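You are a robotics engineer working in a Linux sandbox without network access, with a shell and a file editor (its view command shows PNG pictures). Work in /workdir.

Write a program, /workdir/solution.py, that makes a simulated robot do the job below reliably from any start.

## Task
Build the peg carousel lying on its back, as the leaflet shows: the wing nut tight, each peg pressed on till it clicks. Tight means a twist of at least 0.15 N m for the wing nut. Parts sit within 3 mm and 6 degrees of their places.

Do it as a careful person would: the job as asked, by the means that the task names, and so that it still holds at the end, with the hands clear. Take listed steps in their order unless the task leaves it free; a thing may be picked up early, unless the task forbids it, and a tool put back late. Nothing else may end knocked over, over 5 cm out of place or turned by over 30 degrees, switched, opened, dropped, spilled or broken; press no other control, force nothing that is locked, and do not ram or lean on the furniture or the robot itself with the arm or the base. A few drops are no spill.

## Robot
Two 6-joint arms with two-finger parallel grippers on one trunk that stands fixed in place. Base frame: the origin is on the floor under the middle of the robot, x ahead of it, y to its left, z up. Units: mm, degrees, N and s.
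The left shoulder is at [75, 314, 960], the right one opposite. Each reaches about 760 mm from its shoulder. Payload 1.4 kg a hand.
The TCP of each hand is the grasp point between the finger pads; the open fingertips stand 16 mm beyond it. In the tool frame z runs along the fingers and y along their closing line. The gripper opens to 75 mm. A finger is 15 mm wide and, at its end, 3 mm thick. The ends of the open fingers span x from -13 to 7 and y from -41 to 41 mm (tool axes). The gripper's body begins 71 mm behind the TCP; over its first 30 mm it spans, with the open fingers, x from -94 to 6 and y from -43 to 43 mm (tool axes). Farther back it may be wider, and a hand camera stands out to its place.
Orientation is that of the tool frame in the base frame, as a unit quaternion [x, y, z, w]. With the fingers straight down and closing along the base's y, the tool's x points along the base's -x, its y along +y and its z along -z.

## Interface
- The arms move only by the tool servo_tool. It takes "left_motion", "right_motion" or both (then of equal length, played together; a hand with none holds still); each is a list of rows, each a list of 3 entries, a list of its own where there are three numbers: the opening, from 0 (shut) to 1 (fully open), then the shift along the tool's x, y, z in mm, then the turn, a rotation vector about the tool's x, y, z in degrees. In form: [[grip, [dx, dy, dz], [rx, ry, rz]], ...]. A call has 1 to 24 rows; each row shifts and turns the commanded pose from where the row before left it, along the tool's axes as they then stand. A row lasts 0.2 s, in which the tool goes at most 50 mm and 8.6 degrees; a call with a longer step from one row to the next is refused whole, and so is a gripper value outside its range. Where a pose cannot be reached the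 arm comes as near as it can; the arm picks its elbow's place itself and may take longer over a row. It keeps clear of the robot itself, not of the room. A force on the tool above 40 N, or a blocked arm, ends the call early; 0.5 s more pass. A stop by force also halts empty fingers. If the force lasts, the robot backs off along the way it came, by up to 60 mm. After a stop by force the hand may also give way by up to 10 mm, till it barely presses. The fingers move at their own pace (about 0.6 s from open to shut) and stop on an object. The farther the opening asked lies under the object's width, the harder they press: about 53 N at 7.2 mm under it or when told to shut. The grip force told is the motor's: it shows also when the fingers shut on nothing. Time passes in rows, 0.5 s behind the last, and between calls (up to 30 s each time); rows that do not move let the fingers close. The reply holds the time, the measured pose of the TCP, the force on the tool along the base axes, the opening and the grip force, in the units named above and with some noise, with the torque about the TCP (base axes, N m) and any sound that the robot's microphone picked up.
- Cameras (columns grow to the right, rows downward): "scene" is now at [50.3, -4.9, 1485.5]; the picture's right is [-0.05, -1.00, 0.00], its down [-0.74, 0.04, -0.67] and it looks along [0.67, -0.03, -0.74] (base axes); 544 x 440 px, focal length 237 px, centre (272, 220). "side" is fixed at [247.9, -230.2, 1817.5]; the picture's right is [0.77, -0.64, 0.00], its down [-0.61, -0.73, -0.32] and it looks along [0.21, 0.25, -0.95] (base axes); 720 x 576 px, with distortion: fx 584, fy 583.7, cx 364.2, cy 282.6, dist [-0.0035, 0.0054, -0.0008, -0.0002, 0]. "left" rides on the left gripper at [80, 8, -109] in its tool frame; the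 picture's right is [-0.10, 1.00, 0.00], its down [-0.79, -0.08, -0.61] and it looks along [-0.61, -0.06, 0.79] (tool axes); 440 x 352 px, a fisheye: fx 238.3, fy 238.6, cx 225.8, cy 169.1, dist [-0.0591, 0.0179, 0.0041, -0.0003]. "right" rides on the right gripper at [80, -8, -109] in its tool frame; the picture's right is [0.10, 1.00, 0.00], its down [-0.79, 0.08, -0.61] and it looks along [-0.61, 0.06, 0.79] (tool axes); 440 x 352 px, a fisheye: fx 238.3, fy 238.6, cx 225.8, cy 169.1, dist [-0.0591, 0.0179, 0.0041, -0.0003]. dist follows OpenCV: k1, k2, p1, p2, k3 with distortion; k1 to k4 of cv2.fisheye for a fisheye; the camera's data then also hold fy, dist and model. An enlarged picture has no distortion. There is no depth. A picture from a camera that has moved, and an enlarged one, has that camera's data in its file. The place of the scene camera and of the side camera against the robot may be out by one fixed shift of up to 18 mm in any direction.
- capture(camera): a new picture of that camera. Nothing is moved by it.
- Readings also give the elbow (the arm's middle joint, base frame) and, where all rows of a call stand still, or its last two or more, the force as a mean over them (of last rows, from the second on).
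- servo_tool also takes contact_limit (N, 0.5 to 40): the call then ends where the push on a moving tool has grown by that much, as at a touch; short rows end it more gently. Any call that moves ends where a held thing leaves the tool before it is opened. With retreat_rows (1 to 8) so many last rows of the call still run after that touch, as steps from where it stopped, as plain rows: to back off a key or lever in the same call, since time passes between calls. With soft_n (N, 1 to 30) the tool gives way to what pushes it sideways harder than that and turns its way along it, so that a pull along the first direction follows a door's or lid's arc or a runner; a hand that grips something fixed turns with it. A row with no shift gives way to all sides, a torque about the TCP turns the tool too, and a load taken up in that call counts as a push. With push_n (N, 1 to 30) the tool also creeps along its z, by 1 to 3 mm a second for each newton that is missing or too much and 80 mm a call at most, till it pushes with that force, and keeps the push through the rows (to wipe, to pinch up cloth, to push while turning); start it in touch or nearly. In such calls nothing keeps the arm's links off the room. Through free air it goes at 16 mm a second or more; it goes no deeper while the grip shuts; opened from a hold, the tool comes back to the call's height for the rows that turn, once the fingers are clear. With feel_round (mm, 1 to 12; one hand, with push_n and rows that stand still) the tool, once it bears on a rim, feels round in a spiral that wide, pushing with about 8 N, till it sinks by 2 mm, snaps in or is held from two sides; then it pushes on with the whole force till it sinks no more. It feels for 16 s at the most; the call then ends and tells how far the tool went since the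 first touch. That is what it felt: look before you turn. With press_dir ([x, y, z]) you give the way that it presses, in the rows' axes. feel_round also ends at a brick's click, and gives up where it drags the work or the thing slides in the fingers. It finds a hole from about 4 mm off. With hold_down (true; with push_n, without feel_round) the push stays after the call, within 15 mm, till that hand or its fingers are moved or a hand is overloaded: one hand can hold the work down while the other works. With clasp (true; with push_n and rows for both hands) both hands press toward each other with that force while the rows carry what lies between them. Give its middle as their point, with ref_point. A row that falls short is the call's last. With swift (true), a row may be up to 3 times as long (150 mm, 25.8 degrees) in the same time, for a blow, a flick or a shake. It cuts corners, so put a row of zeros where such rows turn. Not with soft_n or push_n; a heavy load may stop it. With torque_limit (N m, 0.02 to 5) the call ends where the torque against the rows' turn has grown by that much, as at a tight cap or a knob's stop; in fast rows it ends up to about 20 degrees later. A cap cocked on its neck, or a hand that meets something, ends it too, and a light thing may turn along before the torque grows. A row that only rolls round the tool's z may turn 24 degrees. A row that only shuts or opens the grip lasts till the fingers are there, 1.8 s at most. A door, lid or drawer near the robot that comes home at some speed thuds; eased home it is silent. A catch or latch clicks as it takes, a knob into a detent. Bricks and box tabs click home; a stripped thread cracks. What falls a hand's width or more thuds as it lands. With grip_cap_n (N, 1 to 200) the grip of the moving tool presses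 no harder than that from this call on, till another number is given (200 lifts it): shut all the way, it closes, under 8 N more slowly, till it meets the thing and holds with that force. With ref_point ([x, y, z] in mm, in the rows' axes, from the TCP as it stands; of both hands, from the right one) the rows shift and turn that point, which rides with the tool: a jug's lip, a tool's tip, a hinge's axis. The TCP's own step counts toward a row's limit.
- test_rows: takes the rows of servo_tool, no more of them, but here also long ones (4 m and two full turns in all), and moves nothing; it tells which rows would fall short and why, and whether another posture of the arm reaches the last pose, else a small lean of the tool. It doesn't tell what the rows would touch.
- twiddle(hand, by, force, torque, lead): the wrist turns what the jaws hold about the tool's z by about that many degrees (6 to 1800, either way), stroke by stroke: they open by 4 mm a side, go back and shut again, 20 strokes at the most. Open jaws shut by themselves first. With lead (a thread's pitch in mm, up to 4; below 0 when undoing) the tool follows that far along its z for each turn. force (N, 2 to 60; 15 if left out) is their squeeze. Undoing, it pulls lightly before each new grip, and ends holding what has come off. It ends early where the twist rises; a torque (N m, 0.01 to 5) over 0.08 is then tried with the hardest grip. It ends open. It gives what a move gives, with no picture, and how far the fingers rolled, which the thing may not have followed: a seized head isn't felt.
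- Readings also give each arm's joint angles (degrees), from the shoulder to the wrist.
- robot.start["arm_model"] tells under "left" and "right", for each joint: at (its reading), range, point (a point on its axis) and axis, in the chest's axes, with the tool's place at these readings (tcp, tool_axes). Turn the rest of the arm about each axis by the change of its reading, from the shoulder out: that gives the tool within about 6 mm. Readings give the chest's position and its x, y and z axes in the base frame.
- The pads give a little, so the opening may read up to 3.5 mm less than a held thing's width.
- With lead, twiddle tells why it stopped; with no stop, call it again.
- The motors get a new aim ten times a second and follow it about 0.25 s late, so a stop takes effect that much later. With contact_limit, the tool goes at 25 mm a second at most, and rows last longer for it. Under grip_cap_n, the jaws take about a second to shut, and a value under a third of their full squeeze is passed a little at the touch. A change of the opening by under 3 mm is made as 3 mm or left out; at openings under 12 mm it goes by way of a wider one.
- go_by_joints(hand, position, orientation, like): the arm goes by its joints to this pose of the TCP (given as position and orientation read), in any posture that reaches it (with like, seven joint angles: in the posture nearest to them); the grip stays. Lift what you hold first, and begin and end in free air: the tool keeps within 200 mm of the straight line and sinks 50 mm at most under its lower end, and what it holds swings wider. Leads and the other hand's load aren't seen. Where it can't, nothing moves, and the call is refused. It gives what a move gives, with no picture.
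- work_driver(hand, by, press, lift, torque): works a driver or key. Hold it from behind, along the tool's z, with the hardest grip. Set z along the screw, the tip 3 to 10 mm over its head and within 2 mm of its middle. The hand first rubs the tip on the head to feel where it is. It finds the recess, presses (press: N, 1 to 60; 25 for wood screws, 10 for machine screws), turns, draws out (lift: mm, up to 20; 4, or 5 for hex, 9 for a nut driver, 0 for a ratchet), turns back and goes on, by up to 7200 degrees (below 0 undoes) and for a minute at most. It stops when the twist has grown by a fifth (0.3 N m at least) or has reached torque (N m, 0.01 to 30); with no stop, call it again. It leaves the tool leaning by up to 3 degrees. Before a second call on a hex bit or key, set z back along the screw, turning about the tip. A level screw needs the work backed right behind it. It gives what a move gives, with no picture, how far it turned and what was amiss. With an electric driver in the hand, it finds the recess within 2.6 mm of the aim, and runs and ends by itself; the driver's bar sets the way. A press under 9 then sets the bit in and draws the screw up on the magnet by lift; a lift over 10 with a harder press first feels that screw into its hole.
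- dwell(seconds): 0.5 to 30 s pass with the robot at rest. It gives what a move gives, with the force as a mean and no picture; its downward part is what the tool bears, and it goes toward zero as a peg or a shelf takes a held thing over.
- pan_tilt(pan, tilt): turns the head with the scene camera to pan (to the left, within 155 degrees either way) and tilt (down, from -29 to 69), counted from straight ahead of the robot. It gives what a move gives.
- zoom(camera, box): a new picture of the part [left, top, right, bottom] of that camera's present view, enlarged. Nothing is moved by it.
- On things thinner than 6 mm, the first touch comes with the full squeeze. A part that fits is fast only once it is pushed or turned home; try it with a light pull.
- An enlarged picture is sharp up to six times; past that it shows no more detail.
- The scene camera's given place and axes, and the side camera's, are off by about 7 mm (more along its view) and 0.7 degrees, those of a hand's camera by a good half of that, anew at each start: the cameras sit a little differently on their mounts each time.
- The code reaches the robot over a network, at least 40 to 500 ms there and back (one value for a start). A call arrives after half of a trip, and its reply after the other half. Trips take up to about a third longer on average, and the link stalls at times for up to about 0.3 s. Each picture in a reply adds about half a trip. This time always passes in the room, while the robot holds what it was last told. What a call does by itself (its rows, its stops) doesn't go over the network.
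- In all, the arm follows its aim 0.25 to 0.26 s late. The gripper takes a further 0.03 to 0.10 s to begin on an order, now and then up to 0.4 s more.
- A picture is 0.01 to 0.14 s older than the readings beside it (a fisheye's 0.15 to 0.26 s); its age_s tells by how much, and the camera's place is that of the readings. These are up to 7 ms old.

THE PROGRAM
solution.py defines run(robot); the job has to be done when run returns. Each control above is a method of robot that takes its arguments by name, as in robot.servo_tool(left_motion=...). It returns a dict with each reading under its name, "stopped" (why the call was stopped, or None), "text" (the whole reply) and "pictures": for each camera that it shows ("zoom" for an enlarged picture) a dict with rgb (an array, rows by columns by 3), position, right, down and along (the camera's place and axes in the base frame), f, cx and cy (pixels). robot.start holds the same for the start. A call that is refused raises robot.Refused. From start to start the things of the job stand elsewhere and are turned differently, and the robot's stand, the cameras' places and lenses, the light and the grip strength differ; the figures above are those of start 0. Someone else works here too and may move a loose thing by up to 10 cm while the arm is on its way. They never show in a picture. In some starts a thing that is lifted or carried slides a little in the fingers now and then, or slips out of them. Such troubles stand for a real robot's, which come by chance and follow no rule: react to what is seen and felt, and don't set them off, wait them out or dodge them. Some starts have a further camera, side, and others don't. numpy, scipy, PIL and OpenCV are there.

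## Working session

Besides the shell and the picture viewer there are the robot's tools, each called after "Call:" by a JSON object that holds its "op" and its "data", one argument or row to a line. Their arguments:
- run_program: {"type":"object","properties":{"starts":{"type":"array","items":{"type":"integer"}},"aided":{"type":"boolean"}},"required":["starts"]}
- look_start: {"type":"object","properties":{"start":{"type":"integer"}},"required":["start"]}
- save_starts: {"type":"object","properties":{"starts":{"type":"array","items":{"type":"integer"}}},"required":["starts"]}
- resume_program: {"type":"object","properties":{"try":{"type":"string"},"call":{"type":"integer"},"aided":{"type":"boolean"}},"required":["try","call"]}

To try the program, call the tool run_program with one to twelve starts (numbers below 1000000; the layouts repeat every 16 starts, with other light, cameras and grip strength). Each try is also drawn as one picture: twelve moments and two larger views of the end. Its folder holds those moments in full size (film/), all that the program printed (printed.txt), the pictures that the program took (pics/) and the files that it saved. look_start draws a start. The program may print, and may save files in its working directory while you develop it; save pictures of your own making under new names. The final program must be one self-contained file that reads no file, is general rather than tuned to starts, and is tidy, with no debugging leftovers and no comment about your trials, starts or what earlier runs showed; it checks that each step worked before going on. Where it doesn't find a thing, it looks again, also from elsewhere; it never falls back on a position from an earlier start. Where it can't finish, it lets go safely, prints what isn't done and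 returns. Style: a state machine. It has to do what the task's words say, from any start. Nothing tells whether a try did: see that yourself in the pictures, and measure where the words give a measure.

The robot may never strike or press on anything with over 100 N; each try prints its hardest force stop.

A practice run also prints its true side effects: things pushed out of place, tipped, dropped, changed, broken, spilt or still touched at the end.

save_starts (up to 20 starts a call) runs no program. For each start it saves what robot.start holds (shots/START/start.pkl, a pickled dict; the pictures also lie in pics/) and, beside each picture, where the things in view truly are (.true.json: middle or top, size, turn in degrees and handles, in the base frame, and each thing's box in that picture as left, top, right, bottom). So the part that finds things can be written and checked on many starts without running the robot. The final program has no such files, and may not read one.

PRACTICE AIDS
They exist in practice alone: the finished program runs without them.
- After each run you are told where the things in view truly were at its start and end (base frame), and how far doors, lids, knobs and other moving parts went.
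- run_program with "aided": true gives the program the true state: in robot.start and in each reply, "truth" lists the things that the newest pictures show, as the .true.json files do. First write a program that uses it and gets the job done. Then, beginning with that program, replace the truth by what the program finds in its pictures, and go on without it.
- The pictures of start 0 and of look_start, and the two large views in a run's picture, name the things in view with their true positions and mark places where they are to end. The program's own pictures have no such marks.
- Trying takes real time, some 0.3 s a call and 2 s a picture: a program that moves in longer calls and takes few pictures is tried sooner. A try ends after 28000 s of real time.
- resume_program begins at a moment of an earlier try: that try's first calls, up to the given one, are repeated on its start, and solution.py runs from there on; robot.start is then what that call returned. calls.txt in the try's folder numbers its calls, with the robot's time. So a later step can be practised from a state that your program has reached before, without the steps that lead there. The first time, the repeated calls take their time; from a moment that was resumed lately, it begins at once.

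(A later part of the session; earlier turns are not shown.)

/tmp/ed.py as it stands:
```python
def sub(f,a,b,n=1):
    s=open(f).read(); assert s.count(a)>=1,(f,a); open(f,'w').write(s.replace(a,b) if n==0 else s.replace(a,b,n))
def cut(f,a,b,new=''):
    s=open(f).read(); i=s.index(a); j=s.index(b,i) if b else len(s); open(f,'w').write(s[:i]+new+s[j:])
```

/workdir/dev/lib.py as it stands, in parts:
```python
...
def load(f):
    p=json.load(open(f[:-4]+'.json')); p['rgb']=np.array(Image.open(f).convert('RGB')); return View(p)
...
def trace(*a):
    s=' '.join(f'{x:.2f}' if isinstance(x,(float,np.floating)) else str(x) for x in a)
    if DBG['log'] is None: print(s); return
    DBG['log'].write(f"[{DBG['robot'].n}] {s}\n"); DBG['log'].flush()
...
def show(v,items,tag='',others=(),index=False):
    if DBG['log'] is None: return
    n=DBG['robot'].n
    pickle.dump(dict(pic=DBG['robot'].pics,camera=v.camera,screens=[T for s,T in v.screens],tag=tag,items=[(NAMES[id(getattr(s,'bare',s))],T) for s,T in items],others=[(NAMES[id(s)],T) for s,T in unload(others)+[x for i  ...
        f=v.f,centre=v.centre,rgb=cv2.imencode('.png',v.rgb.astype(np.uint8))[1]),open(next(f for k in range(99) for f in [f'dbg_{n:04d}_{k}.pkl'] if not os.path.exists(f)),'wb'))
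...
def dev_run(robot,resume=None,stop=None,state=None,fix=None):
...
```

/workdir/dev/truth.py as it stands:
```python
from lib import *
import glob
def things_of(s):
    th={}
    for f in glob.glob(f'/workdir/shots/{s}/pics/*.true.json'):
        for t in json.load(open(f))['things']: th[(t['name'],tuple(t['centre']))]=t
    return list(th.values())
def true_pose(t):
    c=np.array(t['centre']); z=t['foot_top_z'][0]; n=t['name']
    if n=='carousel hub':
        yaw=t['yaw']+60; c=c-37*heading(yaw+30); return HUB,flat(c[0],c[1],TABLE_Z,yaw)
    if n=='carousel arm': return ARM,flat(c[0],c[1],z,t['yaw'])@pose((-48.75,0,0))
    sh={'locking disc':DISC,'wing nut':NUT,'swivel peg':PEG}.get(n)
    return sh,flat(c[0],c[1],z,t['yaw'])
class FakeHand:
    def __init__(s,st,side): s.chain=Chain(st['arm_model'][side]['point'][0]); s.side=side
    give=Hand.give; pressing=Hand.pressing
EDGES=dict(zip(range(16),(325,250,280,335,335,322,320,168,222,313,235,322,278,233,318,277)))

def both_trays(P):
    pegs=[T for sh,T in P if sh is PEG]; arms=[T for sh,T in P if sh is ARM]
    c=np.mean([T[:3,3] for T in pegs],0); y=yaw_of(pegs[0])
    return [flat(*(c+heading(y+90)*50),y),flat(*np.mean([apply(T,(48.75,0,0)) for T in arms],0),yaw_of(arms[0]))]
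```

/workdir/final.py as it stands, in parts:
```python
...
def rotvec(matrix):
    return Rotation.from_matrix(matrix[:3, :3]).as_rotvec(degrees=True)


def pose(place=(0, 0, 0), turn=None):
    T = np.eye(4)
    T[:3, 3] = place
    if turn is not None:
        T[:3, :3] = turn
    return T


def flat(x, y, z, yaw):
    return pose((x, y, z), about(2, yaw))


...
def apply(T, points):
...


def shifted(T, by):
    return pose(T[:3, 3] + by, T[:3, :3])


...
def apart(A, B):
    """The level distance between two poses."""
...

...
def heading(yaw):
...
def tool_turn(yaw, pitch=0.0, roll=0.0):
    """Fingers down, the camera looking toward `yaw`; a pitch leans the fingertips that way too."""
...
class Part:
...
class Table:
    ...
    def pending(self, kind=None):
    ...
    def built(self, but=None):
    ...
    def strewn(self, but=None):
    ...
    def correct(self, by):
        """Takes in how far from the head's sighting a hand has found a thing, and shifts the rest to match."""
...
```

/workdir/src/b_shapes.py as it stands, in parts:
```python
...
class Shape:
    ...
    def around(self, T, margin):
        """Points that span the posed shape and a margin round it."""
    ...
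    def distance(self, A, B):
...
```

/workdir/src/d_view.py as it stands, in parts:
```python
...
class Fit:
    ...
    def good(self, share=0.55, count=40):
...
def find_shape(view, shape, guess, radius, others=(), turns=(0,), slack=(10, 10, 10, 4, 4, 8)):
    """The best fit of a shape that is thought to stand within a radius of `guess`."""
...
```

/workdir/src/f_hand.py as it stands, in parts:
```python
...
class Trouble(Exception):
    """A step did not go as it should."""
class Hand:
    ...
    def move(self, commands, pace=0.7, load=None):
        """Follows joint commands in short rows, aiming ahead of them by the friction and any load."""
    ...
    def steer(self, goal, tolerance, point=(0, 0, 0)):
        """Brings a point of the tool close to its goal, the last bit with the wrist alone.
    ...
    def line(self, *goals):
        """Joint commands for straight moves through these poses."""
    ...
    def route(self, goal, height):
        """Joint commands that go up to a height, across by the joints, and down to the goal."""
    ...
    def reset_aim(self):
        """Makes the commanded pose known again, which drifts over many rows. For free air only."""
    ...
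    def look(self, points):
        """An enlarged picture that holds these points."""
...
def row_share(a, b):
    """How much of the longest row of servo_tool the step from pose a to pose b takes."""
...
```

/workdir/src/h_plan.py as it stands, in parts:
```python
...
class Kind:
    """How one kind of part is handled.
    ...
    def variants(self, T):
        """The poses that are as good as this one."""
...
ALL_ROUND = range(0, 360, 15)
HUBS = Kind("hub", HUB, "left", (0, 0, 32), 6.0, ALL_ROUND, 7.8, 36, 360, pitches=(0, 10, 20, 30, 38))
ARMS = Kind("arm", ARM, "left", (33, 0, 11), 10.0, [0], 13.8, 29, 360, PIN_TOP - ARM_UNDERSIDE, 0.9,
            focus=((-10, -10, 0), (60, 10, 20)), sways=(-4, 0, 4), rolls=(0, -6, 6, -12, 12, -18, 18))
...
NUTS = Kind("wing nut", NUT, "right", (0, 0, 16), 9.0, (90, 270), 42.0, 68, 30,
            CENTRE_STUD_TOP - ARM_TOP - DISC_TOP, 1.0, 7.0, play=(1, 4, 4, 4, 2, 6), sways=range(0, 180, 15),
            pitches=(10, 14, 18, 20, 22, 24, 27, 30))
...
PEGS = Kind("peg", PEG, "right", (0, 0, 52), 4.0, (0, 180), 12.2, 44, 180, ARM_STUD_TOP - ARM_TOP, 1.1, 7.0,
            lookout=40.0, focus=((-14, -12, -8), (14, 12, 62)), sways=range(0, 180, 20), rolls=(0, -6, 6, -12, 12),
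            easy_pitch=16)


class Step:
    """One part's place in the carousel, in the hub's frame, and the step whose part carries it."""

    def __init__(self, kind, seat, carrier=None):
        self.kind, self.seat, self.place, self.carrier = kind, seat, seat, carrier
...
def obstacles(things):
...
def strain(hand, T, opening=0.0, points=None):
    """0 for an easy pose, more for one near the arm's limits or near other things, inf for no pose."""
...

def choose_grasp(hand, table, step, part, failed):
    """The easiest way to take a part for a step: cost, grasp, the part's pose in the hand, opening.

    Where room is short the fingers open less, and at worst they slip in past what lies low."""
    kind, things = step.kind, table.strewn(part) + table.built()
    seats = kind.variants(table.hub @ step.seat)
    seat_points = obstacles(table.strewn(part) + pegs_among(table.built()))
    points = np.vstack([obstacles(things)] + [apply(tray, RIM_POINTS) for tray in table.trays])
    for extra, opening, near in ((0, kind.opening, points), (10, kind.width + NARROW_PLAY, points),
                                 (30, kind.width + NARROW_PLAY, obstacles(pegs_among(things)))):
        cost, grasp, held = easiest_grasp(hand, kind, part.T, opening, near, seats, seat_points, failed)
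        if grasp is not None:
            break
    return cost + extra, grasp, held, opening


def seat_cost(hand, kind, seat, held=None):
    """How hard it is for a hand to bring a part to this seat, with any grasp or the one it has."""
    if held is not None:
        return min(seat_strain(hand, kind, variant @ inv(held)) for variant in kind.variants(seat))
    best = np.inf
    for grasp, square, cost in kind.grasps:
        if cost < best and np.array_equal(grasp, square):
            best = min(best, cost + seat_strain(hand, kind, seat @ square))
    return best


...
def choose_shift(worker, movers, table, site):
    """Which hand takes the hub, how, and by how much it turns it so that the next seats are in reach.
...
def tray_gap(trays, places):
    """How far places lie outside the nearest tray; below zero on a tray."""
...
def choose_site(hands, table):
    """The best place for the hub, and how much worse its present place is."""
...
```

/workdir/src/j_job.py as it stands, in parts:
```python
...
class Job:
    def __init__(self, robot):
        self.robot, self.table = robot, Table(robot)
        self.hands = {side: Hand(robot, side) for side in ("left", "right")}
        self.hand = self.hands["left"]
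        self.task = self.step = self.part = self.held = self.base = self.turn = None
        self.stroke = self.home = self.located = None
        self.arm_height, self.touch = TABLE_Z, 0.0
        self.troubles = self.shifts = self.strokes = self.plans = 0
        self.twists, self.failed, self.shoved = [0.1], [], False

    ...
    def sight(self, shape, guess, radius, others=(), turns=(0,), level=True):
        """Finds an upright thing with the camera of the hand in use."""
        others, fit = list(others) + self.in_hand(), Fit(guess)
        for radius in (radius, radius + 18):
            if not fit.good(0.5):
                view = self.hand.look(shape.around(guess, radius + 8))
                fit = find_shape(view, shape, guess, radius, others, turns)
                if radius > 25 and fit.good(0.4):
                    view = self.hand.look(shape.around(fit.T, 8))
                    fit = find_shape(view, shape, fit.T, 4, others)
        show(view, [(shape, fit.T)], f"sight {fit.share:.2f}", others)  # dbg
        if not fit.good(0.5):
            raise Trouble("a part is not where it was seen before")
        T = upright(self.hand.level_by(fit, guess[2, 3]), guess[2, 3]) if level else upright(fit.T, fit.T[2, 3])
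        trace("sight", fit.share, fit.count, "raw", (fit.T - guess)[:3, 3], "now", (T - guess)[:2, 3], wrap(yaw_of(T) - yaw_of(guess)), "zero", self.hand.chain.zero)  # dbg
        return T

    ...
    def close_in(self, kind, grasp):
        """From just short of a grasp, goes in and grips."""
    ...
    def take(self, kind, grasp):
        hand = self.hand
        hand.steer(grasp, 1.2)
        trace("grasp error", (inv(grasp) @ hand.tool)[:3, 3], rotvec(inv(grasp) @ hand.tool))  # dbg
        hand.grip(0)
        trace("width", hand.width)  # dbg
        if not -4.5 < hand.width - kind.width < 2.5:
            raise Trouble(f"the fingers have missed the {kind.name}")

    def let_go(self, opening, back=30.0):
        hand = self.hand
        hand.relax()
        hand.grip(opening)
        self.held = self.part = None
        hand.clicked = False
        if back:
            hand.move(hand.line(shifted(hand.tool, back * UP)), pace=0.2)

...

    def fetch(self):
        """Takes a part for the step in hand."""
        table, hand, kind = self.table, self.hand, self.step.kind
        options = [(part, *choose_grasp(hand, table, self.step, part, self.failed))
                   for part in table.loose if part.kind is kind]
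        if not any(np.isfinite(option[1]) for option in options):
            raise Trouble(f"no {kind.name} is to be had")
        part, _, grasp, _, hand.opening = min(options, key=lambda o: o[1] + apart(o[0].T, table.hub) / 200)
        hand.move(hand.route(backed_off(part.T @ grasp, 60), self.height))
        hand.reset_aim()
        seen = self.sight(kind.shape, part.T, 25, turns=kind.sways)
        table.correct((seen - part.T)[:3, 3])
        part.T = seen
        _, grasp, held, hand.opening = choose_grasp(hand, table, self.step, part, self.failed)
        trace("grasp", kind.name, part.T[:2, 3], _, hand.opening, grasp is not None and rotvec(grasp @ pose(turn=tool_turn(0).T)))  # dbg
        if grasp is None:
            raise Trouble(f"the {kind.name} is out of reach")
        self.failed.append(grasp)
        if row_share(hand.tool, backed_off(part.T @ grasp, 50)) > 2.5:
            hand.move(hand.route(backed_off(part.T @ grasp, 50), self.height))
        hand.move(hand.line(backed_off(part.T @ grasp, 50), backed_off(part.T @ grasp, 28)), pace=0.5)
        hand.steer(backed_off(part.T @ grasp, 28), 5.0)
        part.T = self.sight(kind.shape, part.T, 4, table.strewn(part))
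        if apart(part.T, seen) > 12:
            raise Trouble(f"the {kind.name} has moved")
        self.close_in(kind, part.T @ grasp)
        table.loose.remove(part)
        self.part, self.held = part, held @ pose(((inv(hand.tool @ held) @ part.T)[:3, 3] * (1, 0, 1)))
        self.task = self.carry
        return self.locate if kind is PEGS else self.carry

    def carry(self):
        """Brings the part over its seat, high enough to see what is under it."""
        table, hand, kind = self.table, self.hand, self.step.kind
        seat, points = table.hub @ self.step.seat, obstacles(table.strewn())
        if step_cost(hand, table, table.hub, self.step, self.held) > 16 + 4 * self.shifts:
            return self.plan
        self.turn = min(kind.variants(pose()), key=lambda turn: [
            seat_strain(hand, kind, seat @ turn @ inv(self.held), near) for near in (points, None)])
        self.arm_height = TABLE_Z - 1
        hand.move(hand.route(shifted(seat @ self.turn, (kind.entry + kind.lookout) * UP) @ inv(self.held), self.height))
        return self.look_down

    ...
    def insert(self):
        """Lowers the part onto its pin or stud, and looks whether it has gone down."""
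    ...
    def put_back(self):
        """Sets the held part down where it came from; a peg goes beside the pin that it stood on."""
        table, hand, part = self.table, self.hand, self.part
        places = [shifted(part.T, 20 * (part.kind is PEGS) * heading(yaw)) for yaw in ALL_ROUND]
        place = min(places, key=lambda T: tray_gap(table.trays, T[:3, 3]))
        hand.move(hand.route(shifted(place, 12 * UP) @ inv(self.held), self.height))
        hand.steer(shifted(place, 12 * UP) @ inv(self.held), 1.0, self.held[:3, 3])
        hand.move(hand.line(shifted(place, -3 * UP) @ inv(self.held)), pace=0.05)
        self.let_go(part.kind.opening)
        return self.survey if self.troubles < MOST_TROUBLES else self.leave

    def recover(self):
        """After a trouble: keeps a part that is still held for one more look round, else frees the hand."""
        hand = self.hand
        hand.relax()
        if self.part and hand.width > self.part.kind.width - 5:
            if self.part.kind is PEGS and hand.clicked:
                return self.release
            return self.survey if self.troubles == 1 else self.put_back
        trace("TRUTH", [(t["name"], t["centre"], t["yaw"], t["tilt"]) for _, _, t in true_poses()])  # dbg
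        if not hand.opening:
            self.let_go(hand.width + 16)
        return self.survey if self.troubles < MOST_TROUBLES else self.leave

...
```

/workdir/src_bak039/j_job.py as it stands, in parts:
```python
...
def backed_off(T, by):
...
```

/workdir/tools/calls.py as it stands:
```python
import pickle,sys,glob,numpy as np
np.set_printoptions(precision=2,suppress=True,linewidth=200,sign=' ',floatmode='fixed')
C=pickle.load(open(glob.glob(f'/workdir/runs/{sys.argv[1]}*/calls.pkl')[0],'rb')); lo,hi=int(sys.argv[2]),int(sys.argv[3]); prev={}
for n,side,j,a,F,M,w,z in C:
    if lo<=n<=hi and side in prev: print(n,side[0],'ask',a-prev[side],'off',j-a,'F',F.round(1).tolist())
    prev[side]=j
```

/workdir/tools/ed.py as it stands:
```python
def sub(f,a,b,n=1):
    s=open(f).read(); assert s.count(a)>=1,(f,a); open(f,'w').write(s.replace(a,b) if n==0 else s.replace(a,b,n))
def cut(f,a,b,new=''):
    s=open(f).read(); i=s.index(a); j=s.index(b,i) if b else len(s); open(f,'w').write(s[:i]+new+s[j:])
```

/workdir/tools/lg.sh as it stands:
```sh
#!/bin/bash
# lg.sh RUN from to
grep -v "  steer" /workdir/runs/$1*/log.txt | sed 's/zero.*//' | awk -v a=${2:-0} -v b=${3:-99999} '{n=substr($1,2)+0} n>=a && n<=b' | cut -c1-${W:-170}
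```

```bash
cd /workdir && W=200 tools/lg.sh 042_start115 680 740 | head -60; python tools/calls.py 042_start115 694 712
```

```text
[689] held 1.00 77 [-0.  0.  0.] [ 0.  -0.   0.1]
[690] arm fit 1.00 112 [-0.   1.8] -0.03
[690] measure off [ 0.3 -0.8 13.7] [0.5 0.2 0.4] base 739.00 [0. 0.] TRUE [-4.  -1.3 14.6] tilt 1 
[690] landing [-0.2 -1.8] [0.3 0.4 0.4]
[692] held 0.97 77 [ 0.1  0.  -0.1] [ 0.  -0.  -0.1]
[693] arm fit 1.00 116 [-0.1 -0.1] 0.02
[693] measure off [ 0.2  1.  13.7] [0.9 0.4 0.3] base 739.00 [0. 0.] TRUE [-4.5 -0.4 14.6] tilt 1 
[693] landing [-0.3  0.1] [0.6 0.5 0.3]
[693] STATE insert
[694] entered [-1.  -1.   8.4] [-5.9 -3.1  2.1]
[696] held 0.92 63 [-0.2 -0.   0.3] [ 0.  -0.2 -0. ]
[696] measure off [-1.5 -0.3  9.5] [0.5 0.4 0.2] base 739.00 [0. 0.] TRUE [-5.4 -0.9 10.6] tilt 1 
[696] force [5.  2.4 3.3]
[696] STATE press
[697] press 8 [-5.5 -3.4  4.9] [-2.5 -1.2  7.7]
[698] press 13 [-0.5 -0.2 11.2] [-2.4 -1.5  7. ]
[699] press 17 [-2.  -1.7 14.5] [-3.3 -1.6  6. ]
[700] press 20 [ 2.5  1.4 19.2] [-2.6 -2.1  5.3]
[701] press 23 [ 1.   0.3 21.3] [-3.7 -3.8  3.5]
[702] press 26 [-2.8 -1.6 23.5] [-4.2 -4.4  2.8]
[703] press 29 [ 1.5  0.9 27.2] [-4.  -4.7  1.7]
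[704]    !! ['stopped in row 3 (right hand): the arm was blocked; the commanded pose is now the measured one'] {}
[704] TROUBLE stopped in row 3 (right hand): the arm was blocked; the commanded pose is now the measured one
[704] STATE recover
[705] STATE survey
[713] hub 1.60 0.90 313 [0.5 2.1 3.4] [ 0.3  0.1 -0.1]
[714] seated [(1, 0.76), (1, 0.91), (1, 0.88), (1, 0.88), (1, 0.85), (1, 0.85), (1, 0.77), (1, 0.82), (1, 0.84), (0, 0.08), (0, 0.09), (0, 0.06), (1, 0.84), (0, 0.15)]
[714] spot 2 [0.91, 0.93, 0.95]
[714] spot 3 []
[714] spot 1 []
[714] spot 4 []
[714] STATE plan
[714] plan peg [inf inf 3.1 inf] [425.9  12.7] 84.88 site [438.  12.] 202.84 edge 324.00
[714] STATE locate
[717] reset [ 0.1 -0.   0.  -0.  -0.  -0.1] 1173.20
[719] sight 0.61 371 raw [5.7 3.5 0.7] now [5.7 3. ] -0.03 
[719] STATE carry
[720] STATE look_down
[721] reset [ 0.1  0.1 -0.2  0.1  0.  -0. ] 1180.70
[722] held 0.84 77 [ 0.6  0.1 -0.7] [0.  0.2 0.1]
[723] arm fit 0.95 132 [-0.4 -0.1] 0.11
[723] measure off [ 0.2 -2.  56.5] [ 3.  -1.2 -3. ] base 739.00 [0. 0.] TRUE [-2.7 -5.2 57.6] tilt 3 
[723] STATE align
[735] held 1.00 77 [-0.3 -0.   0.3] [-0.  -0.1 -0. ]
[736] arm fit 0.96 114 [0.  0.2] -0.02
[736] measure off [ 0.2  1.7 15.6] [ 0.6 -0.6 -0.1] base 739.00 [0. 0.] TRUE [-0.6  0.8 16.6] tilt 1 
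[736] landing [-0.7  0. ] [ 0.2 -0.3 -0.1]
[736] STATE insert
[737] entered [-1.  -1.5  6.8] [-4.8 -2.9  1.4]
[739] held 0.94 77 [-0.4 -0.   0.5] [ 0.  -0.   0.2]
[739] measure off [-0.9 -1.5  6.6] [-0.1 -0.2 -0.1] base 739.00 [0. 0.] TRUE [-0.6  0.8  7.6] tilt 0 
[739] force [-0.4 -0.9  0.8]
[739] STATE press
[740] press 8 [-2.4 -1.4  4.8] [-0.8 -3.   5. ]
694 r ask [ 0.00  2.40 -0.00  0.00  0.00 -0.00] off [ 0.04 -2.01  0.41 -0.21  0.09  0.10] F [-5.9, -3.1, 2.1]
695 r ask [-0.00  0.05  0.68 -0.73  0.00 -0.00] off [ 0.03 -0.03 -0.88  0.83 -0.08  0.02] F [5.0, 2.4, 3.3]
697 r ask [ 0.00  2.91  1.52  0.58 -0.04 -0.02] off [ 0.09 -2.81 -1.33 -0.62  0.12  0.00] F [-5.5, -3.4, 4.9]
698 r ask [-0.09  4.63  2.28  0.98 -0.14 -0.02] off [ 0.06 -4.28 -2.81 -0.66  0.13 -0.11] F [-0.5, -0.2, 11.2]
699 r ask [-0.06  5.74  3.56  0.95 -0.15  0.10] off [ 0.11 -5.77 -3.27 -1.11  0.08 -0.03] F [-2.0, -1.7, 14.5]
700 r ask [-0.11  6.86  3.84  1.33 -0.09  0.02] off [ 0.05 -6.68 -4.04 -1.23  0.17  0.03] F [2.5, 1.4, 19.2]
701 r ask [-0.05  7.78  4.61  1.45 -0.18 -0.04] off [ 0.06 -7.92 -3.94 -1.66  0.19 -0.02] F [1.0, 0.4, 21.3]
702 r ask [-0.06  9.01  4.51  1.88 -0.20  0.01] off [ 0.05 -9.16 -4.06 -2.09  0.12 -0.01] F [-2.8, -1.6, 23.5]
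703 r ask [-0.05 10.25  4.63  2.31 -0.13 -0.00] off [ 0.01 -9.92 -5.05 -2.06  0.13  0.10] F [1.5, 0.9, 27.2]
704 r ask [-0.01 11.01  5.61  2.28 -0.15 -0.11] off [ -0.00 -11.69  -5.61  -2.59   0.14  -0.03] F [-1.9, -0.7, 27.3]
705 r ask [ 0.00  0.00 -0.00  0.00  0.00  0.00] off [ 0.00 -0.08 -0.06 -0.01  0.02  0.13] F [0.0, 0.1, 3.8]
706 r ask [-75.11 -61.20  69.11  -2.05 -12.93 -54.60] off [ 1.13  1.39 -1.63  1.65  2.72  1.87] F [2.9, -2.5, 1.6]
707 r ask [-10.18  -6.22   9.03  -1.51  -3.55  -8.02] off [ 0.73 -0.49 -0.41  0.73  1.59  0.40] F [-0.8, 1.4, 0.0]
```

```bash
cd /workdir && cat dev/t_plan.py | head -50; ls shots/0 shots/0/pics; python - <<'E'
import json
d=json.load(open('/workdir/shots/0/pics/000_scene.true.json')); 
print(type(d)); T=d if isinstance(d,list) else d.get('things'); print([ (t['name'],t['centre'],t['yaw']) for t in T])
E
for s in 112 119 100; do grep -h "TRUTH" runs/042_start$s/log.txt | cut -c1-420; done
```

```text
import sys; sys.path.insert(0,'/workdir/dev')
from truth import *
for s in range(16):
    st=pickle.load(open(f'shots/{s}/start.pkl','rb')); L,R=FakeHand(st,'left'),FakeHand(st,'right')
    th=things_of(s); P=[true_pose(t) for t in th]
    t=Table(None); t.trays=[T for sh,T in P if sh is None]; t.edge=EDGES[s]; t.hub=[T for sh,T in P if sh is HUB][0]
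    pegs=[T for sh,T in P if sh is PEG]
    t.trays=both_trays(P)
    site=choose_site([L,R],t)[0]; site2=choose_site([R],t)[0]
    room=tray_gap(t.trays,site)
    sl=[seat_cost(L,ARMS,flat(*site,a)@pose((PIN_RADIUS,0,0))) for a in range(-180,180,10)]
    pc=[seat_cost(R,PEGS,flat(*site2,a)@pose((117,0,ARM_TOP))) for a in range(-180,180,10)]
    f=lambda v:''.join('x' if not np.isfinite(c) else str(min(9,int(c))) for c in v)
    ch=choose_stroke([L,R],site+27*UP); print(ch[0] and (ch[0].side[0],int(angle_between(-UP,ch[1][:3,2]).round())),end=' ')
    print(s,site[:2].astype(int),'room',int(room),'inset',int(site[0]-t.edge),'slots',f(sl),'pegs',site2[:2].astype(int),f(pc),'disc %.1f nut %.1f'%(seat_cost(R,DISCS,flat(*site,0)@t.steps[6].seat),seat_cost(R,NUTS,flat(*site,0)@t.steps[7].seat)))
shots/0:
pics
start.pkl

shots/0/pics:
000_left.json
000_left.png
000_left.true.json
000_right.json
000_right.png
000_right.true.json
000_scene.json
000_scene.png
000_scene.true.json
000_side.json
000_side.png
000_side.true.json
<class 'dict'>
[('carousel hub', [474.0, 116.0, 761.0], 79.0), ('carousel arm', [414.0, 337.0, 758.0], -95.0), ('carousel arm', [457.0, 333.0, 758.0], -95.0), ('carousel arm', [500.0, 330.0, 758.0], -95.0), ('carousel arm', [543.0, 326.0, 758.0], -95.0), ('carousel arm', [586.0, 323.0, 758.0], -95.0), ('carousel arm', [629.0, 319.0, 758.0], -95.0), ('locking disc', [623.0, -160.0, 749.0], -91.0), ('swivel peg', [463.0, -133.0, 781.0], -91.0), ('swivel peg', [462.0, -208.0, 781.0], -91.0), ('swivel peg', [462.0, -283.0, 781.0], -91.0), ('swivel peg', [533.0, -134.0, 781.0], -91.0), ('swivel peg', [532.0, -209.0, 781.0], -91.0), ('swivel peg', [532.0, -284.0, 781.0], -91.0), ('wing nut', [622.0, -265.0, 755.0], -91.0), ('arm tray', [522.0, 328.0, 746.0], -95.0)]
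[22] TRUTH [('carousel hub', [558.0, 78.0, 761.0], 76.0, 0), ('carousel arm', [414.0, 337.0, 758.0], -95.0, 0), ('carousel arm', [457.0, 333.0, 758.0], -95.0, 0), ('carousel arm', [500.0, 330.0, 758.0], -95.0, 0), ('carousel arm', [543.0, 326.0, 758.0], -95.0, 0), ('carousel arm', [586.0, 323.0, 758.0], -95.0, 0), ('carousel arm', [629.0, 319.0, 758.0], -95.0, 0), ('locking disc', [623.0, -160.0, 749.0], -91.0, 0), (
[262] TRUTH [('carousel hub', [313.0, -152.0, 761.0], 168.0, 0), ('carousel arm', [367.0, -64.0, 754.0], 48.0, 0), ('carousel arm', [253.0, -104.0, 754.0], 171.0, 0), ('carousel arm', [344.0, -181.0, 754.0], -69.0, 0), ('carousel arm', [276.0, -169.0, 754.0], -129.0, 0), ('carousel arm', [381.0, 167.0, 758.0], -91.0, 0), ('carousel arm', [298.0, -51.0, 754.0], 110.0, 0), ('locking disc', [450.0, -370.0, 749.0], -90.0
[17] TRUTH [('carousel hub', [621.0, -77.0, 761.0], -98.0, 0), ('carousel arm', [417.0, 230.0, 758.0], -90.0, 0), ('carousel arm', [460.0, 230.0, 758.0], -90.0, 0), ('carousel arm', [503.0, 230.0, 758.0], -90.0, 0), ('carousel arm', [546.0, 230.0, 758.0], -90.0, 0), ('carousel arm', [589.0, 230.0, 758.0], -90.0, 0), ('carousel arm', [632.0, 230.0, 758.0], -90.0, 0), ('locking disc', [600.0, -320.0, 749.0], -90.0, 0),
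[89] TRUTH [('carousel hub', [477.0, -42.0, 761.0], -83.0, 0), ('carousel arm', [417.0, 230.0, 758.0], -90.0, 0), ('carousel arm', [496.0, -6.0, 754.0], 36.0, 0), ('carousel arm', [503.0, 230.0, 758.0], -90.0, 0), ('carousel arm', [546.0, 230.0, 758.0], -90.0, 0), ('carousel arm', [589.0, 230.0, 758.0], -90.0, 0), ('carousel arm', [632.0, 230.0, 758.0], -90.0, 0), ('locking disc', [600.0, -320.0, 749.0], -90.0, 0), (
[223] TRUTH [('carousel hub', [474.0, -41.0, 761.0], -85.0, 0), ('carousel arm', [381.0, -84.0, 754.0], -145.0, 0), ('carousel arm', [495.0, -5.0, 754.0], 34.0, 0), ('carousel arm', [501.0, -74.0, 754.0], -25.0, 0), ('carousel arm', [485.0, 295.0, 758.0], -90.0, 0), ('carousel arm', [445.0, -113.0, 754.0], -83.0, 0), ('carousel arm', [633.0, 230.0, 758.0], -90.0, 0), ('locking disc', [600.0, -320.0, 749.0], -90.0, 0)
```

```bash
cd /workdir && cat dev/truth.py; cat > dev/t_moved.py <<'E'
import sys; sys.path.insert(0,'/workdir/dev')
from truth import *
rng=np.random.default_rng(0)
N=int(sys.argv[2]) if len(sys.argv)>2 else 40
what=sys.argv[1]
tot=[]
for s in range(16):
    st=pickle.load(open(f'shots/{s}/start.pkl','rb')); L,R=FakeHand(st,'left'),FakeHand(st,'right')
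    P=[true_pose(t) for t in things_of(s)]
    t=Table(None); t.edge=EDGES[s]; t.hub=hub0=[T for sh,T in P if sh is HUB][0]; t.trays=both_trays(P)
    K={ARM:ARMS,DISC:DISCS,NUT:NUTS,PEG:PEGS}
    t.loose=[Part(K[sh],T) for sh,T in P if sh in K]
    site=choose_site([L,R],t)[0]
    out=''
    while len(out)<N:
        d=heading(rng.uniform(0,360))*rng.uniform(30,100); turn=rng.uniform(-25,25)
        if what=='hub':
            t.hub=shifted(hub0@flat(0,0,0,turn),d)
            if tray_gap(t.trays,apply(t.hub,HUB.corners)).min()<0 or t.hub[0,3]<t.edge+45: continue
            try: choose_shift(L,[L,R],t,site); out+='.'
            except Trouble: out+='x'
            continue
        kind={'arm':ARMS,'disc':DISCS,'nut':NUTS}[what]; hand=L if kind is ARMS else R
        parts=[p for p in t.loose if p.kind is kind]; part=parts[rng.integers(len(parts))]; T0=part.T
        mid=pose(kind.shape.middle*(1,1,0))
        T=shifted(T0@mid@flat(0,0,0,turn)@inv(mid),d)
        if tray_gap(t.trays,apply(T,kind.shape.corners)).max()>-5: continue
        keep=t.loose
        t.loose=[p for p in keep if p is part or (p.kind is PEGS) or (kind is DISCS and p.kind is NUTS)]
        if kind is not ARMS and KDTree(obstacles(t.strewn(part))[:,:2]).query(apply(T,kind.shape.outline)[:,:2])[0].min()<5: t.loose=keep; continue
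        part.T=T; step=t.pending(kind)[0]
        t.hub=min((flat(*site,y) for y in range(0,360,30)),key=lambda H:seat_cost(hand,kind,H@step.seat))
        c,g,h,o=choose_grasp(hand,t,step,part,[])
        out+='x' if g is None else ('.' if o==kind.opening else ('n' if c<30 else 'N'))
        part.T=T0; t.loose=keep
    print(s,out); tot+=list(out)
print({k:tot.count(k)/len(tot) for k in set(tot)})
E
for w in hub arm; do python dev/t_moved.py $w 30 > /tmp/m_$w.txt & done; wait; for w in disc nut; do python dev/t_moved.py $w 30 > /tmp/m_$w.txt & done; wait; paste /tmp/m_hub.txt /tmp/m_arm.txt /tmp/m_disc.txt /tmp/m_nut.txt
```

```text
from lib import *
import glob
def things_of(s):
    th={}
    for f in glob.glob(f'/workdir/shots/{s}/pics/*.true.json'):
        for t in json.load(open(f))['things']: th[(t['name'],tuple(t['centre']))]=t
    return list(th.values())
def true_pose(t):
    c=np.array(t['centre']); z=t['foot_top_z'][0]; n=t['name']
    if n=='carousel hub':
        yaw=t['yaw']+60; c=c-37*heading(yaw+30); return HUB,flat(c[0],c[1],TABLE_Z,yaw)
    if n=='carousel arm': return ARM,flat(c[0],c[1],z,t['yaw'])@pose((-48.75,0,0))
    sh={'locking disc':DISC,'wing nut':NUT,'swivel peg':PEG}.get(n)
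    return sh,flat(c[0],c[1],z,t['yaw'])
class FakeHand:
    def __init__(s,st,side): s.chain=Chain(st['arm_model'][side]['point'][0]); s.side=side
    give=Hand.give; pressing=Hand.pressing
EDGES=dict(zip(range(16),(325,250,280,335,335,322,320,168,222,313,235,322,278,233,318,277)))

def both_trays(P):
    pegs=[T for sh,T in P if sh is PEG]; arms=[T for sh,T in P if sh is ARM]
    c=np.mean([T[:3,3] for T in pegs],0); y=yaw_of(pegs[0])
    return [flat(*(c+heading(y+90)*50),y),flat(*np.mean([apply(T,(48.75,0,0)) for T in arms],0),yaw_of(arms[0]))]
0 ..............................	0 .x............................	0 ............N.................	0 ...x....x..n..xxn.x...N..nN.x.
1 ..............................	1 ..x...........................	1 ........................n.....	1 .........xN......n.....N..N...
2 ..............................	2 ........N.....................	2 ..............................	2 .n..xn.....n.............nn...
3 ..............................	3 ......x......x.........x......	3 ..............................	3 .nn........x....nn...n..x.....
4 .........x...................x	4 ..............................	4 ..........................n...	4 ....x...x....x.n..x.......x..x
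5 ..............................	5 ..............................	5 ................n...n.........	5 x....n...n.....xN.x.x...x.....
6 ..............................	6 ..............................	6 ..............................	6 n..x......xx....n..N.n...x..x.
7 ..............................	7 ..............................	7 ..............................	7 n...n......N............n..nnn
8 ..............................	8 xx...........x..........x.x...	8 ..............................	8 .......N..xx........nN...n....
9 ..............................	9 ..............................	9 ............................n.	9 ......n......Nn..........x....
10 ..............................	10 ...........x..................	10 ..............................	10 ...............nx.............
11 ..............................	11 ..............N...............	11 ..............................	11 n..n..x.....nx.n..............
12 ..............................	12 ..............................	12 ..............................	12 .x.Nn....n...x..n.....N.......
13 ..............................	13 .......x.x.................x..	13 ..............................	13 .x.N.n....x.N..n..n..x.Nn.....
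14 ..............................	14 ..............................	14 ..............................	14 ...........N....n..n.n....N...
15 ..............................	15 ..............................	15 ..............................	15 n.....N..nnN......N.....x.....
{'.': 0.9958333333333333, 'x': 0.004166666666666667}	{'.': 0.9666666666666667, 'x': 0.029166666666666667, 'N': 0.004166666666666667}	{'.': 0.9875, 'N': 0.0020833333333333333, 'n': 0.010416666666666666}	{'x': 0.07916666666666666, 'N': 0.04375, '.': 0.7770833333333333, 'n': 0.1}
```

```bash
cd /workdir && python tools/multi.py 042 100:88 100:217 100:222 100:16 -x0.9; W=200 tools/lg.sh 042_start100 11 50 | head -30;  W=200 tools/lg.sh 042_start100 200 262 | head -40
```

```text
[11] seated [(0, 0.18), (0, 0.22), (0, 0.13), (0, 0.12), (0, 0.15), (0, 0.11), (0, 0.16), (0, 0.49), (0, 0.08), (0, 0.04), (0, 0.0), (0, 0.04), (0, 0.0), (0, 0.01)]
[11] spot 2 [0.88, 0.93, 0.94, 0.94, 0.95, 0.97]
[11] spot 3 [0.97]
[11] spot 1 [0.94]
[11] spot 4 [0.97, 0.98, 0.98, 0.99, 0.99, 1.0]
[11] STATE plan
[11] plan arm [inf] [581.7 -58.4] -37.95 site [432. -33.] 635.66 edge 320.00
[11] STATE locate
[14] reset [-0.1 -0.1  0.1 -0.  -0.  -0. ] 27.60
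[16] sight 0.84 1109 raw [  2.   -1.5 -13.7] now [  6.9 -12.3] 0.48 
[16] STATE shift_hub
[16] TROUBLE the hub is out of reach
[16] STATE recover
[17] TRUTH [('carousel hub', [621.0, -77.0, 761.0], -98.0, 0), ('carousel arm', [417.0, 230.0, 758.0], -90.0, 0), ('carousel arm', [460.0, 230.0, 758.0], -90.0, 0), ('carousel arm', [503.0, 230.0, 758
[17] STATE survey
[25] hub 1.80 0.86 867 [-0.   4.1  0.5] [ 0.1  0.  -2.9]
[26] seated [(0, 0.18), (0, 0.21), (0, 0.12), (0, 0.14), (0, 0.18), (0, 0.12), (0, 0.18), (0, 0.52), (0, 0.08), (0, 0.01), (0, 0.0), (0, 0.04), (0, 0.0), (0, 0.0)]
[26] spot 2 [0.87, 0.92, 0.93, 0.94, 0.97, 0.97]
[26] spot 3 [0.95]
[26] spot 1 [0.94]
[26] spot 4 [0.97, 0.98, 0.98, 0.98, 0.98, 0.99]
[26] STATE plan
[26] plan arm [inf] [588.3 -70.7] -37.90 site [438. -45.] 765.26 edge 326.00
[26] STATE locate
[29] reset [-0.   0.2 -0.4  0.3 -0.1  0. ] 54.10
[31] sight 0.78 1156 raw [1.6 9.3 6.6] now [ 1.4 -1.2] -0.99 
[31] STATE shift_hub
[31] shift right [589.7 -71.9] -38.89 to [441. -45.] -23.89 grasp [  3.9 -29.8  14.7]
[33] reset [-0.1 -0.  -0.  -0.  -0.1  0.1] 60.60
[34] sight 0.81 1077 raw [-0.8  1.3  0.3] now [-1.6  1.2] 0.46 
[200] held 0.97 106 [-0.  -0.1  0.1] [-0.1  0.1  0.1]
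[201] hub fit 0.72 663
[201] measure off [-0.3  2.4 15. ] [ 0.5  0.3 -0.1] base 740.98 [0.9 0.4] TRUE [-0.7  1.6 14. ] tilt 1 
[201] landing [-0.2  0.5] [ 0.   0.3 -0.1]
[201] STATE insert
[202] entered [ 0.7 -2.9  4. ] [-1.2  1.5  1.6]
[204] held 0.93 107 [ 0.1 -0.1 -0.1] [-0.2 -0.3  0.2]
[205] hub fit 0.71 686
[205] measure off [ 0.  -0.1  1.5] [-0.7  0.   1.2] base 740.78 [1.  0.4] TRUE [-1.   0.4  0. ] tilt 1 
[205] force [ 1.4 -1.   1.9]
[205] STATE release
[209] released 0.94 249 [ 0.5  0.7 -0.6] [-0.2  0.9 -0.4]
[209] STATE plan
[209] plan arm [inf] [439.2 -49. ] -26.72 site [438. -51.] 2.74 edge 325.84
[212] STATE locate
[215] reset [ 0.1 -0.2  0.2 -0.2  0.3  0. ] 319.30
[217] sight 0.65 782 raw [1.7 7.1 0. ] now [1.9 6.5] 0.98 
[217] STATE shift_hub
[217] shift right [441.2 -42.4] -25.75 to [441. -45.] 94.25 grasp [0. 0. 0.]
[219] reset [ 0. -0.  0.  0.  0.  0.] 326.10
[222] TROUBLE a part is not where it was seen before
[222] STATE recover
[223] TRUTH [('carousel hub', [474.0, -41.0, 761.0], -85.0, 0), ('carousel arm', [381.0, -84.0, 754.0], -145.0, 0), ('carousel arm', [495.0, -5.0, 754.0], 34.0, 0), ('carousel arm', [501.0, -74.0, 754
[223] STATE survey
[231] hub 1.56 0.90 495 [1.1 0.7 2.9] [-0.1 -0.7  0. ]
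[232] seated [(1, 0.9), (1, 0.92), (1, 0.93), (1, 0.88), (0, 0.23), (0, 0.11), (0, 0.28), (0, 0.42), (0, 0.09), (0, 0.08), (0, 0.09), (0, 0.18), (0, 0.03), (0, 0.13)]
[232] spot 2 [0.93, 0.94, 0.94, 0.94, 0.95, 0.96]
[232] spot 3 [0.97]
[232] spot 1 [0.96]
[232] spot 4 [0.98, 0.98]
[232] STATE plan
[232] plan arm [inf] [439.3 -41.8] -24.98 site [441. -45.] 13.64 edge 328.00
[232] STATE locate
[235] reset [ 0.   0.1 -0.1  0.2 -0.   0. ] 353.70
[237] sight 0.64 821 raw [ 1.1 -0.8  0.1] now [ 1.4 -1.2] -0.89 
[237] STATE shift_hub
[237] shift right [440.7 -43. ] -25.87 to [444. -45.] 94.13 grasp [0. 0. 0.]
[239] reset [ 0.1 -0.   0.  -0.  -0.  -0.1] 360.50
[240] sight 0.50 707 raw [-0.9  0.4 -0.1] now [-0.9  0.4] 0.20 
[244] grasp error [ 0.4  0.3 -1.2] [ 0.1 -0.3  0. ]
```

View /workdir/v/a.png

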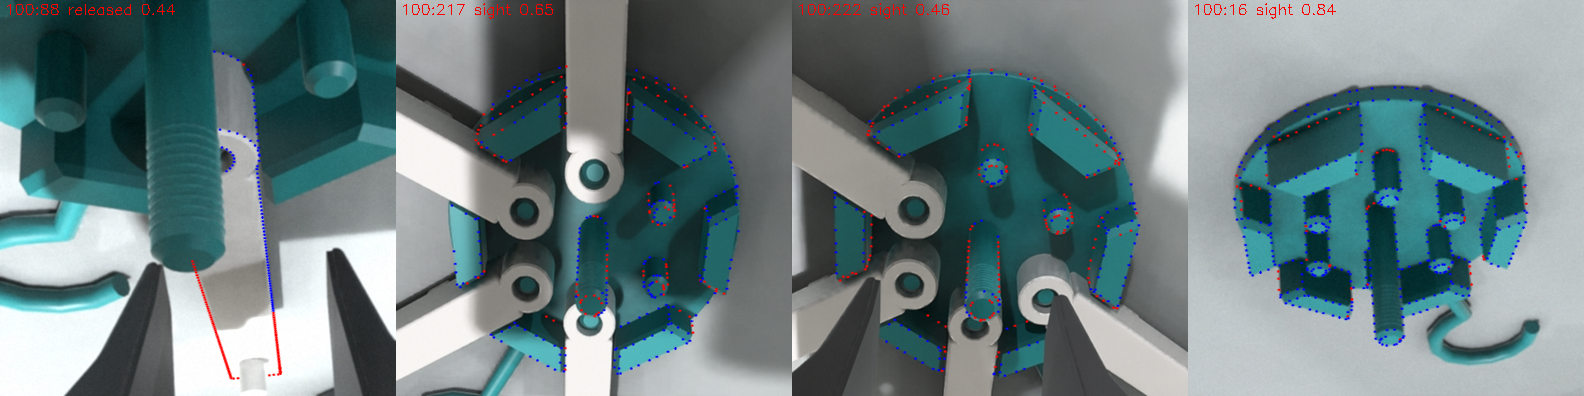

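```bash
cd /workdir && python - <<'E'
import glob,pickle
# shares of hub sightings that ended in a trouble
for d in sorted(glob.glob('/workdir/runs/03[379]_*')+glob.glob('/workdir/runs/04[02]_*')):
    for l in open(d+'/log.txt'):
        if 'TROUBLE a part is not' in l:
            n=int(l[1:l.index(']')]); f=sorted(glob.glob(d+'/dbg_%04d_*.pkl'%n))
            if f:
                p=pickle.load(open(f[-1],'rb'))
                if p['items'][0][0]=='hub': print(d[-12:],n,p['tag'])
E
python - <<'E'
import sys; sys.path.insert(0,'tools')
from ed import *
f='src/h_plan.py'
sub(f,'pitches=(0, 10, 20, 30, 38))','pitches=(0, 10, 20, 30, 38, 46))')
sub(f,'''            easy_pitch=16)
''','''            easy_pitch=16)
# Grasps that will not do for mounting a part, but serve to move it out of an awkward place.
SPARE = {ARMS: Kind("arm", ARM, "left", (48, 0, 11), 10.0, (0, 180), 13.8, 29, 360, sways=ARMS.sways,
                    rolls=(0, -9, 9, -18, 18), pitches=(0, 15, 30)),
         NUTS: Kind("wing nut", NUT, "right", (0, 0, 8), 11.0, (0, 180, -15, 15, 165, 195), 18.0, 32, 180,
                    sways=NUTS.sways, rolls=(0, -9, 9), pitches=(0, -10, 10, -20, 20, 30))}
''')
cut(f,'def choose_grasp(','''    seat_points = obst''','''def choose_grasp(hand, table, kind, part, seats, failed=()):
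    """The easiest way to take a part and put it in one of the seats: cost, grasp, pose in the hand, opening.

    Where room is short the fingers open less, and at worst they slip in past what lies low."""
    things = table.strewn(part) + table.built()
''')
sub(f,'''def seat_cost(''','''def easy_places(hand, table, kind, seats):
    """Free places on the trays from which a part is easily brought to one of the seats."""
    others = KDTree(obstacles(table.strewn() + table.built())[:, :2])
    places = [tray @ flat(x, y, TRAY_Z - TABLE_Z, yaw) @ pose(-kind.shape.middle * (1, 1, 0))
              for tray in table.trays if tray[1, 3] * hand.chain.base[1] > 0
              for x, y in itertools.product(range(-90, 91, 45), repeat=2) for yaw in range(0, 360, 30)]
    return [T for T in places if tray_gap(table.trays, apply(T, kind.shape.box)).max() < -15
            and others.query(apply(T, kind.shape.outline)[:, :2])[0].min() > 20
            and choose_grasp(hand, table, kind, Part(kind, T), seats)[0] < 9 + seat_cost(hand, kind, seats[0])]


def seat_cost(''')
f='src/j_job.py'
cut(f,'''    def fetch(self):''','''    def carry(self):''','''    def fetch(self):
        """Takes a part for the step in hand."""
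        kind = self.step.kind
        if not self.pick(kind, kind.variants(self.table.hub @ self.step.seat)):
            return self.rearrange
        self.task = self.carry
        return self.locate if kind is PEGS else self.carry

    def rearrange(self):
        """Takes a part that lies too awkwardly to be mounted from there, to lay it down in a better place."""
        table, hand, kind = self.table, self.hand, self.step.kind
        places = kind in SPARE and easy_places(hand, table, kind, kind.variants(table.hub @ self.step.seat))
        if not (places and self.pick(SPARE[kind], places)):
            raise Trouble(f"no {kind.name} is to be had")
        self.troubles += 1
        points, origin = obstacles(table.strewn()), self.part.T
        self.part.T = min(places, key=lambda T: strain(hand, T @ inv(self.held), SPARE[kind].opening, points)
                          + kind.shape.distance(T, origin) / 100)
        self.task = self.put_back
        return self.put_back

''')
sub(f,'''    def let_go(self, opening''','''    def pick(self, kind, seats):
        """Takes the loose part that is easiest to bring to one of these seats. Tells whether there was any."""
        table, hand = self.table, self.hand
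        parts, grasp = [part for part in table.loose if part.kind.shape is kind.shape], None
        while grasp is None:
            options = [(part, *choose_grasp(hand, table, kind, part, seats, self.failed)) for part in parts]
            if not any(np.isfinite(option[1]) for option in options):
                return False
            part, _, grasp, _, hand.opening = min(options, key=lambda o: o[1] + apart(o[0].T, table.hub) / 200)
            parts.remove(part)
            hand.move(hand.route(backed_off(part.T @ grasp, 60), self.height))
            hand.reset_aim()
            seen = self.sight(kind.shape, part.T, 25, turns=kind.sways)
            table.correct((seen - part.T)[:3, 3])
            part.T = seen
            _, grasp, held, hand.opening = choose_grasp(hand, table, kind, part, seats, self.failed)
            trace("grasp", kind.name, part.T[:2, 3], _, hand.opening, grasp is not None and rotvec(grasp @ pose(turn=tool_turn(0).T)))  # dbg
        self.failed.append(grasp)
        if row_share(hand.tool, backed_off(part.T @ grasp, 50)) > 2.5:
            hand.move(hand.route(backed_off(part.T @ grasp, 50), self.height))
        hand.move(hand.line(backed_off(part.T @ grasp, 50), backed_off(part.T @ grasp, 28)), pace=0.5)
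        hand.steer(backed_off(part.T @ grasp, 28), 5.0)
        part.T = self.sight(kind.shape, part.T, 4, table.strewn(part))
        if apart(part.T, seen) > 12:
            raise Trouble(f"the {kind.name} has moved")
        self.close_in(kind, part.T @ grasp)
        table.loose.remove(part)
        self.part, self.held = part, held @ pose(((inv(hand.tool @ held) @ part.T)[:3, 3] * (1, 0, 1)))
        return True

    def let_go(self, opening''')
sub(f,'''        trace("width", hand.width)  # dbg
''','''        self.gripped = hand.width
        trace("width", hand.width)  # dbg
''')
sub(f,'''        self.arm_height, self.touch = TABLE_Z, 0.0
''','''        self.arm_height, self.touch, self.gripped = TABLE_Z, 0.0, 0.0
''')
sub(f,'''hand.width > self.part.kind.width - 5:''','''hand.width > self.gripped - 4:''')
sub(f,'''return self.survey if self.troubles == 1 else self.put_back''','''return self.survey if self.troubles == 1 and self.task != self.put_back else self.put_back''')
sub(f,'''        self.let_go(part.kind.opening)
''','''        self.let_go(hand.width + 16)
''')
sub(f,'''"""Sets the held part down where it came from; a peg goes beside the pin that it stood on."""''','''"""Sets the held part down at its place on the tray; a peg goes beside the pin that it stood on."""''')
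E
sed -i 's/c,g,h,o=choose_grasp(hand,t,step,part,\[\])/S=kind.variants(t.hub@step.seat); c,g,h,o=choose_grasp(hand,t,kind,part,S)\n        if g is None:\n            t0=time.time(); pl=easy_places(hand,t,kind,S); g2=choose_grasp(hand,t,SPARE[kind],part,pl)[1] if pl else None; print("   places",len(pl),round(time.time()-t0,1),file=sys.stderr)\n            if g2 is not None: out+="R"; part.T=T0; t.loose=keep; continue/' dev/t_moved.py
for w in nut arm; do python dev/t_moved.py $w 30 > /tmp/m_$w.txt 2>/tmp/e_$w.txt & done; wait; paste /tmp/m_arm.txt /tmp/m_nut.txt; cat /tmp/e_arm.txt /tmp/e_nut.txt | tr '\n' ' '
```

```text
/033_start53 19 sight 0.03
/033_start58 15 sight 0.19
/037_start71 563 sight 0.43
/037_start72 20 sight 0.17
/039_start81 17 sight 0.24
042_start100 222 sight 0.46
042_start112 21 sight 0.14
0 .R............................	0 ...x....R..n..RRn.R...N..nN.R.
1 ..R...........................	1 .........RN......n.....N..N...
2 ........N.....................	2 .n..Rn.....n.............nn...
3 ......R......R.........R......	3 .nn........R....nn...n..R.....
4 ..............................	4 ....R...R....x.n..R.......R..R
5 ..............................	5 R....n...n.....RN.R.R...R.....
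6 ..............................	6 n..R......RR....n..N.n...R..R.
7 ..............................	7 n...n......N............n..nnn
8 RR...........R..........R.R...	8 .......N..RR........nN...n....
9 ..............................	9 ......n......Nn..........R....
10 ...........R..................	10 ...............nR.............
11 ..............N...............	11 n..n..R.....nR.n..............
12 ..............................	12 .R.Nn....n...R..n.....N.......
13 .......R.R.................R..	13 .R.N.n....R.N..n..n..R.Nn.....
14 ..............................	14 ...........N....n..n.n....N...
15 ..............................	15 n.....N..nnN......N.....R.....
{'R': 0.029166666666666667, '.': 0.9666666666666667, 'N': 0.004166666666666667}	{'N': 0.04375, 'n': 0.1, 'x': 0.004166666666666667, 'R': 0.075, '.': 0.7770833333333333}
   places 35 0.2    places 57 0.3    places 42 0.2    places 51 0.3    places 32 0.2    places 56 0.3    places 51 0.3    places 45 0.2    places 68 0.3    places 41 0.2    places 57 0.3    places 37 0.2    places 28 0.1    places 40 0.2    places 50 0.6    places 46 0.6    places 50 0.7    places 44 0.7    places 46 0.6    places 48 0.6    places 100 0.9    places 114 0.9    places 104 0.9    places 104 0.8    places 96 0.9    places 78 0.7    places 86 0.8    places 80 0.8    places 72 0.7    places 86 0.8    places 60 0.8    places 60 0.8    places 68 0.8    places 60 0.8    places 60 0.8    places 90 0.9    places 86 0.8    places 90 0.9    places 78 0.8    places 80 0.9    places 98 0.9    places 116 1.0    places 86 0.9    places 90 0.7    places 76 0.8    places 84 0.8    places 96 1.0    places 104 1.0    places 116 0.9    places 96 0.8    places 110 0.9    places 116 0.9 
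```

```bash
cd /workdir && python - <<'E'
import sys; sys.path.insert(0,'tools')
from ed import *
f='src/j_job.py'
cut(f,'''                fit = find_shape(view, shape, guess, radius, others, turns)''','''            raise Trouble("a part is not where''','''                found = find_shape(view, shape, guess, radius, others, turns)
                if radius > 25 and found.good(0.4):
                    view = self.hand.look(shape.around(found.T, 8))
                    found = find_shape(view, shape, found.T, 4, others)
                fit = max(found, fit, key=Fit.merit)
        show(view, [(shape, fit.T)], f"sight {fit.share:.2f}", others)  # dbg
        if not (fit.good(0.5) or fit.good(0.4, 300)):
''')
E
cat > solution.py <<'E'
import sys; sys.path.insert(0,'/workdir/dev')
from lib import *
def run(robot):
    dev_run(robot, resume=('042_start120',232), stop=lambda job,name: name=='plan' and not job.table.pending(ARMS))
E
grep -n "STATE fetch" runs/042_start120/log.txt | tail -8; grep -n -A2 "plan wing" runs/042_start11[24]/log.txt | cut -c1-150; sed -n 228,234p runs/042_start120/calls.txt
```

```text
150:[133] STATE fetch
209:[183] STATE fetch
247:[213] STATE fetch
264:[232] STATE fetch
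280:[247] STATE fetch
296:[262] STATE fetch
312:[277] STATE fetch
328:[292] STATE fetch
runs/042_start112/log.txt:361:[311] plan wing nut [1.4] [437.2  62.1] 89.41 site [444.  63.] 116.73 edge 331.13
runs/042_start112/log.txt-362-[311] STATE fetch
runs/042_start112/log.txt-363-[314] reset [-0.  -0.   0.1 -0.  -0.  -0. ] 517.80
--
runs/042_start114/log.txt:359:[310] plan wing nut [1.] [377.8 -84.5] 84.84 site [393. -90.] 281.01 edge 277.70
runs/042_start114/log.txt-360-[310] STATE fetch
runs/042_start114/log.txt-361-[313] reset [-0.1 -0.   0.   0.  -0.  -0.1] 432.70
228 325.1 s servo_tool
229 327.0 s servo_tool
230 327.8 s go_by_joints
231 327.9 s zoom
232 328.4 s zoom
233 329.5 s servo_tool
234 334.9 s servo_tool
```

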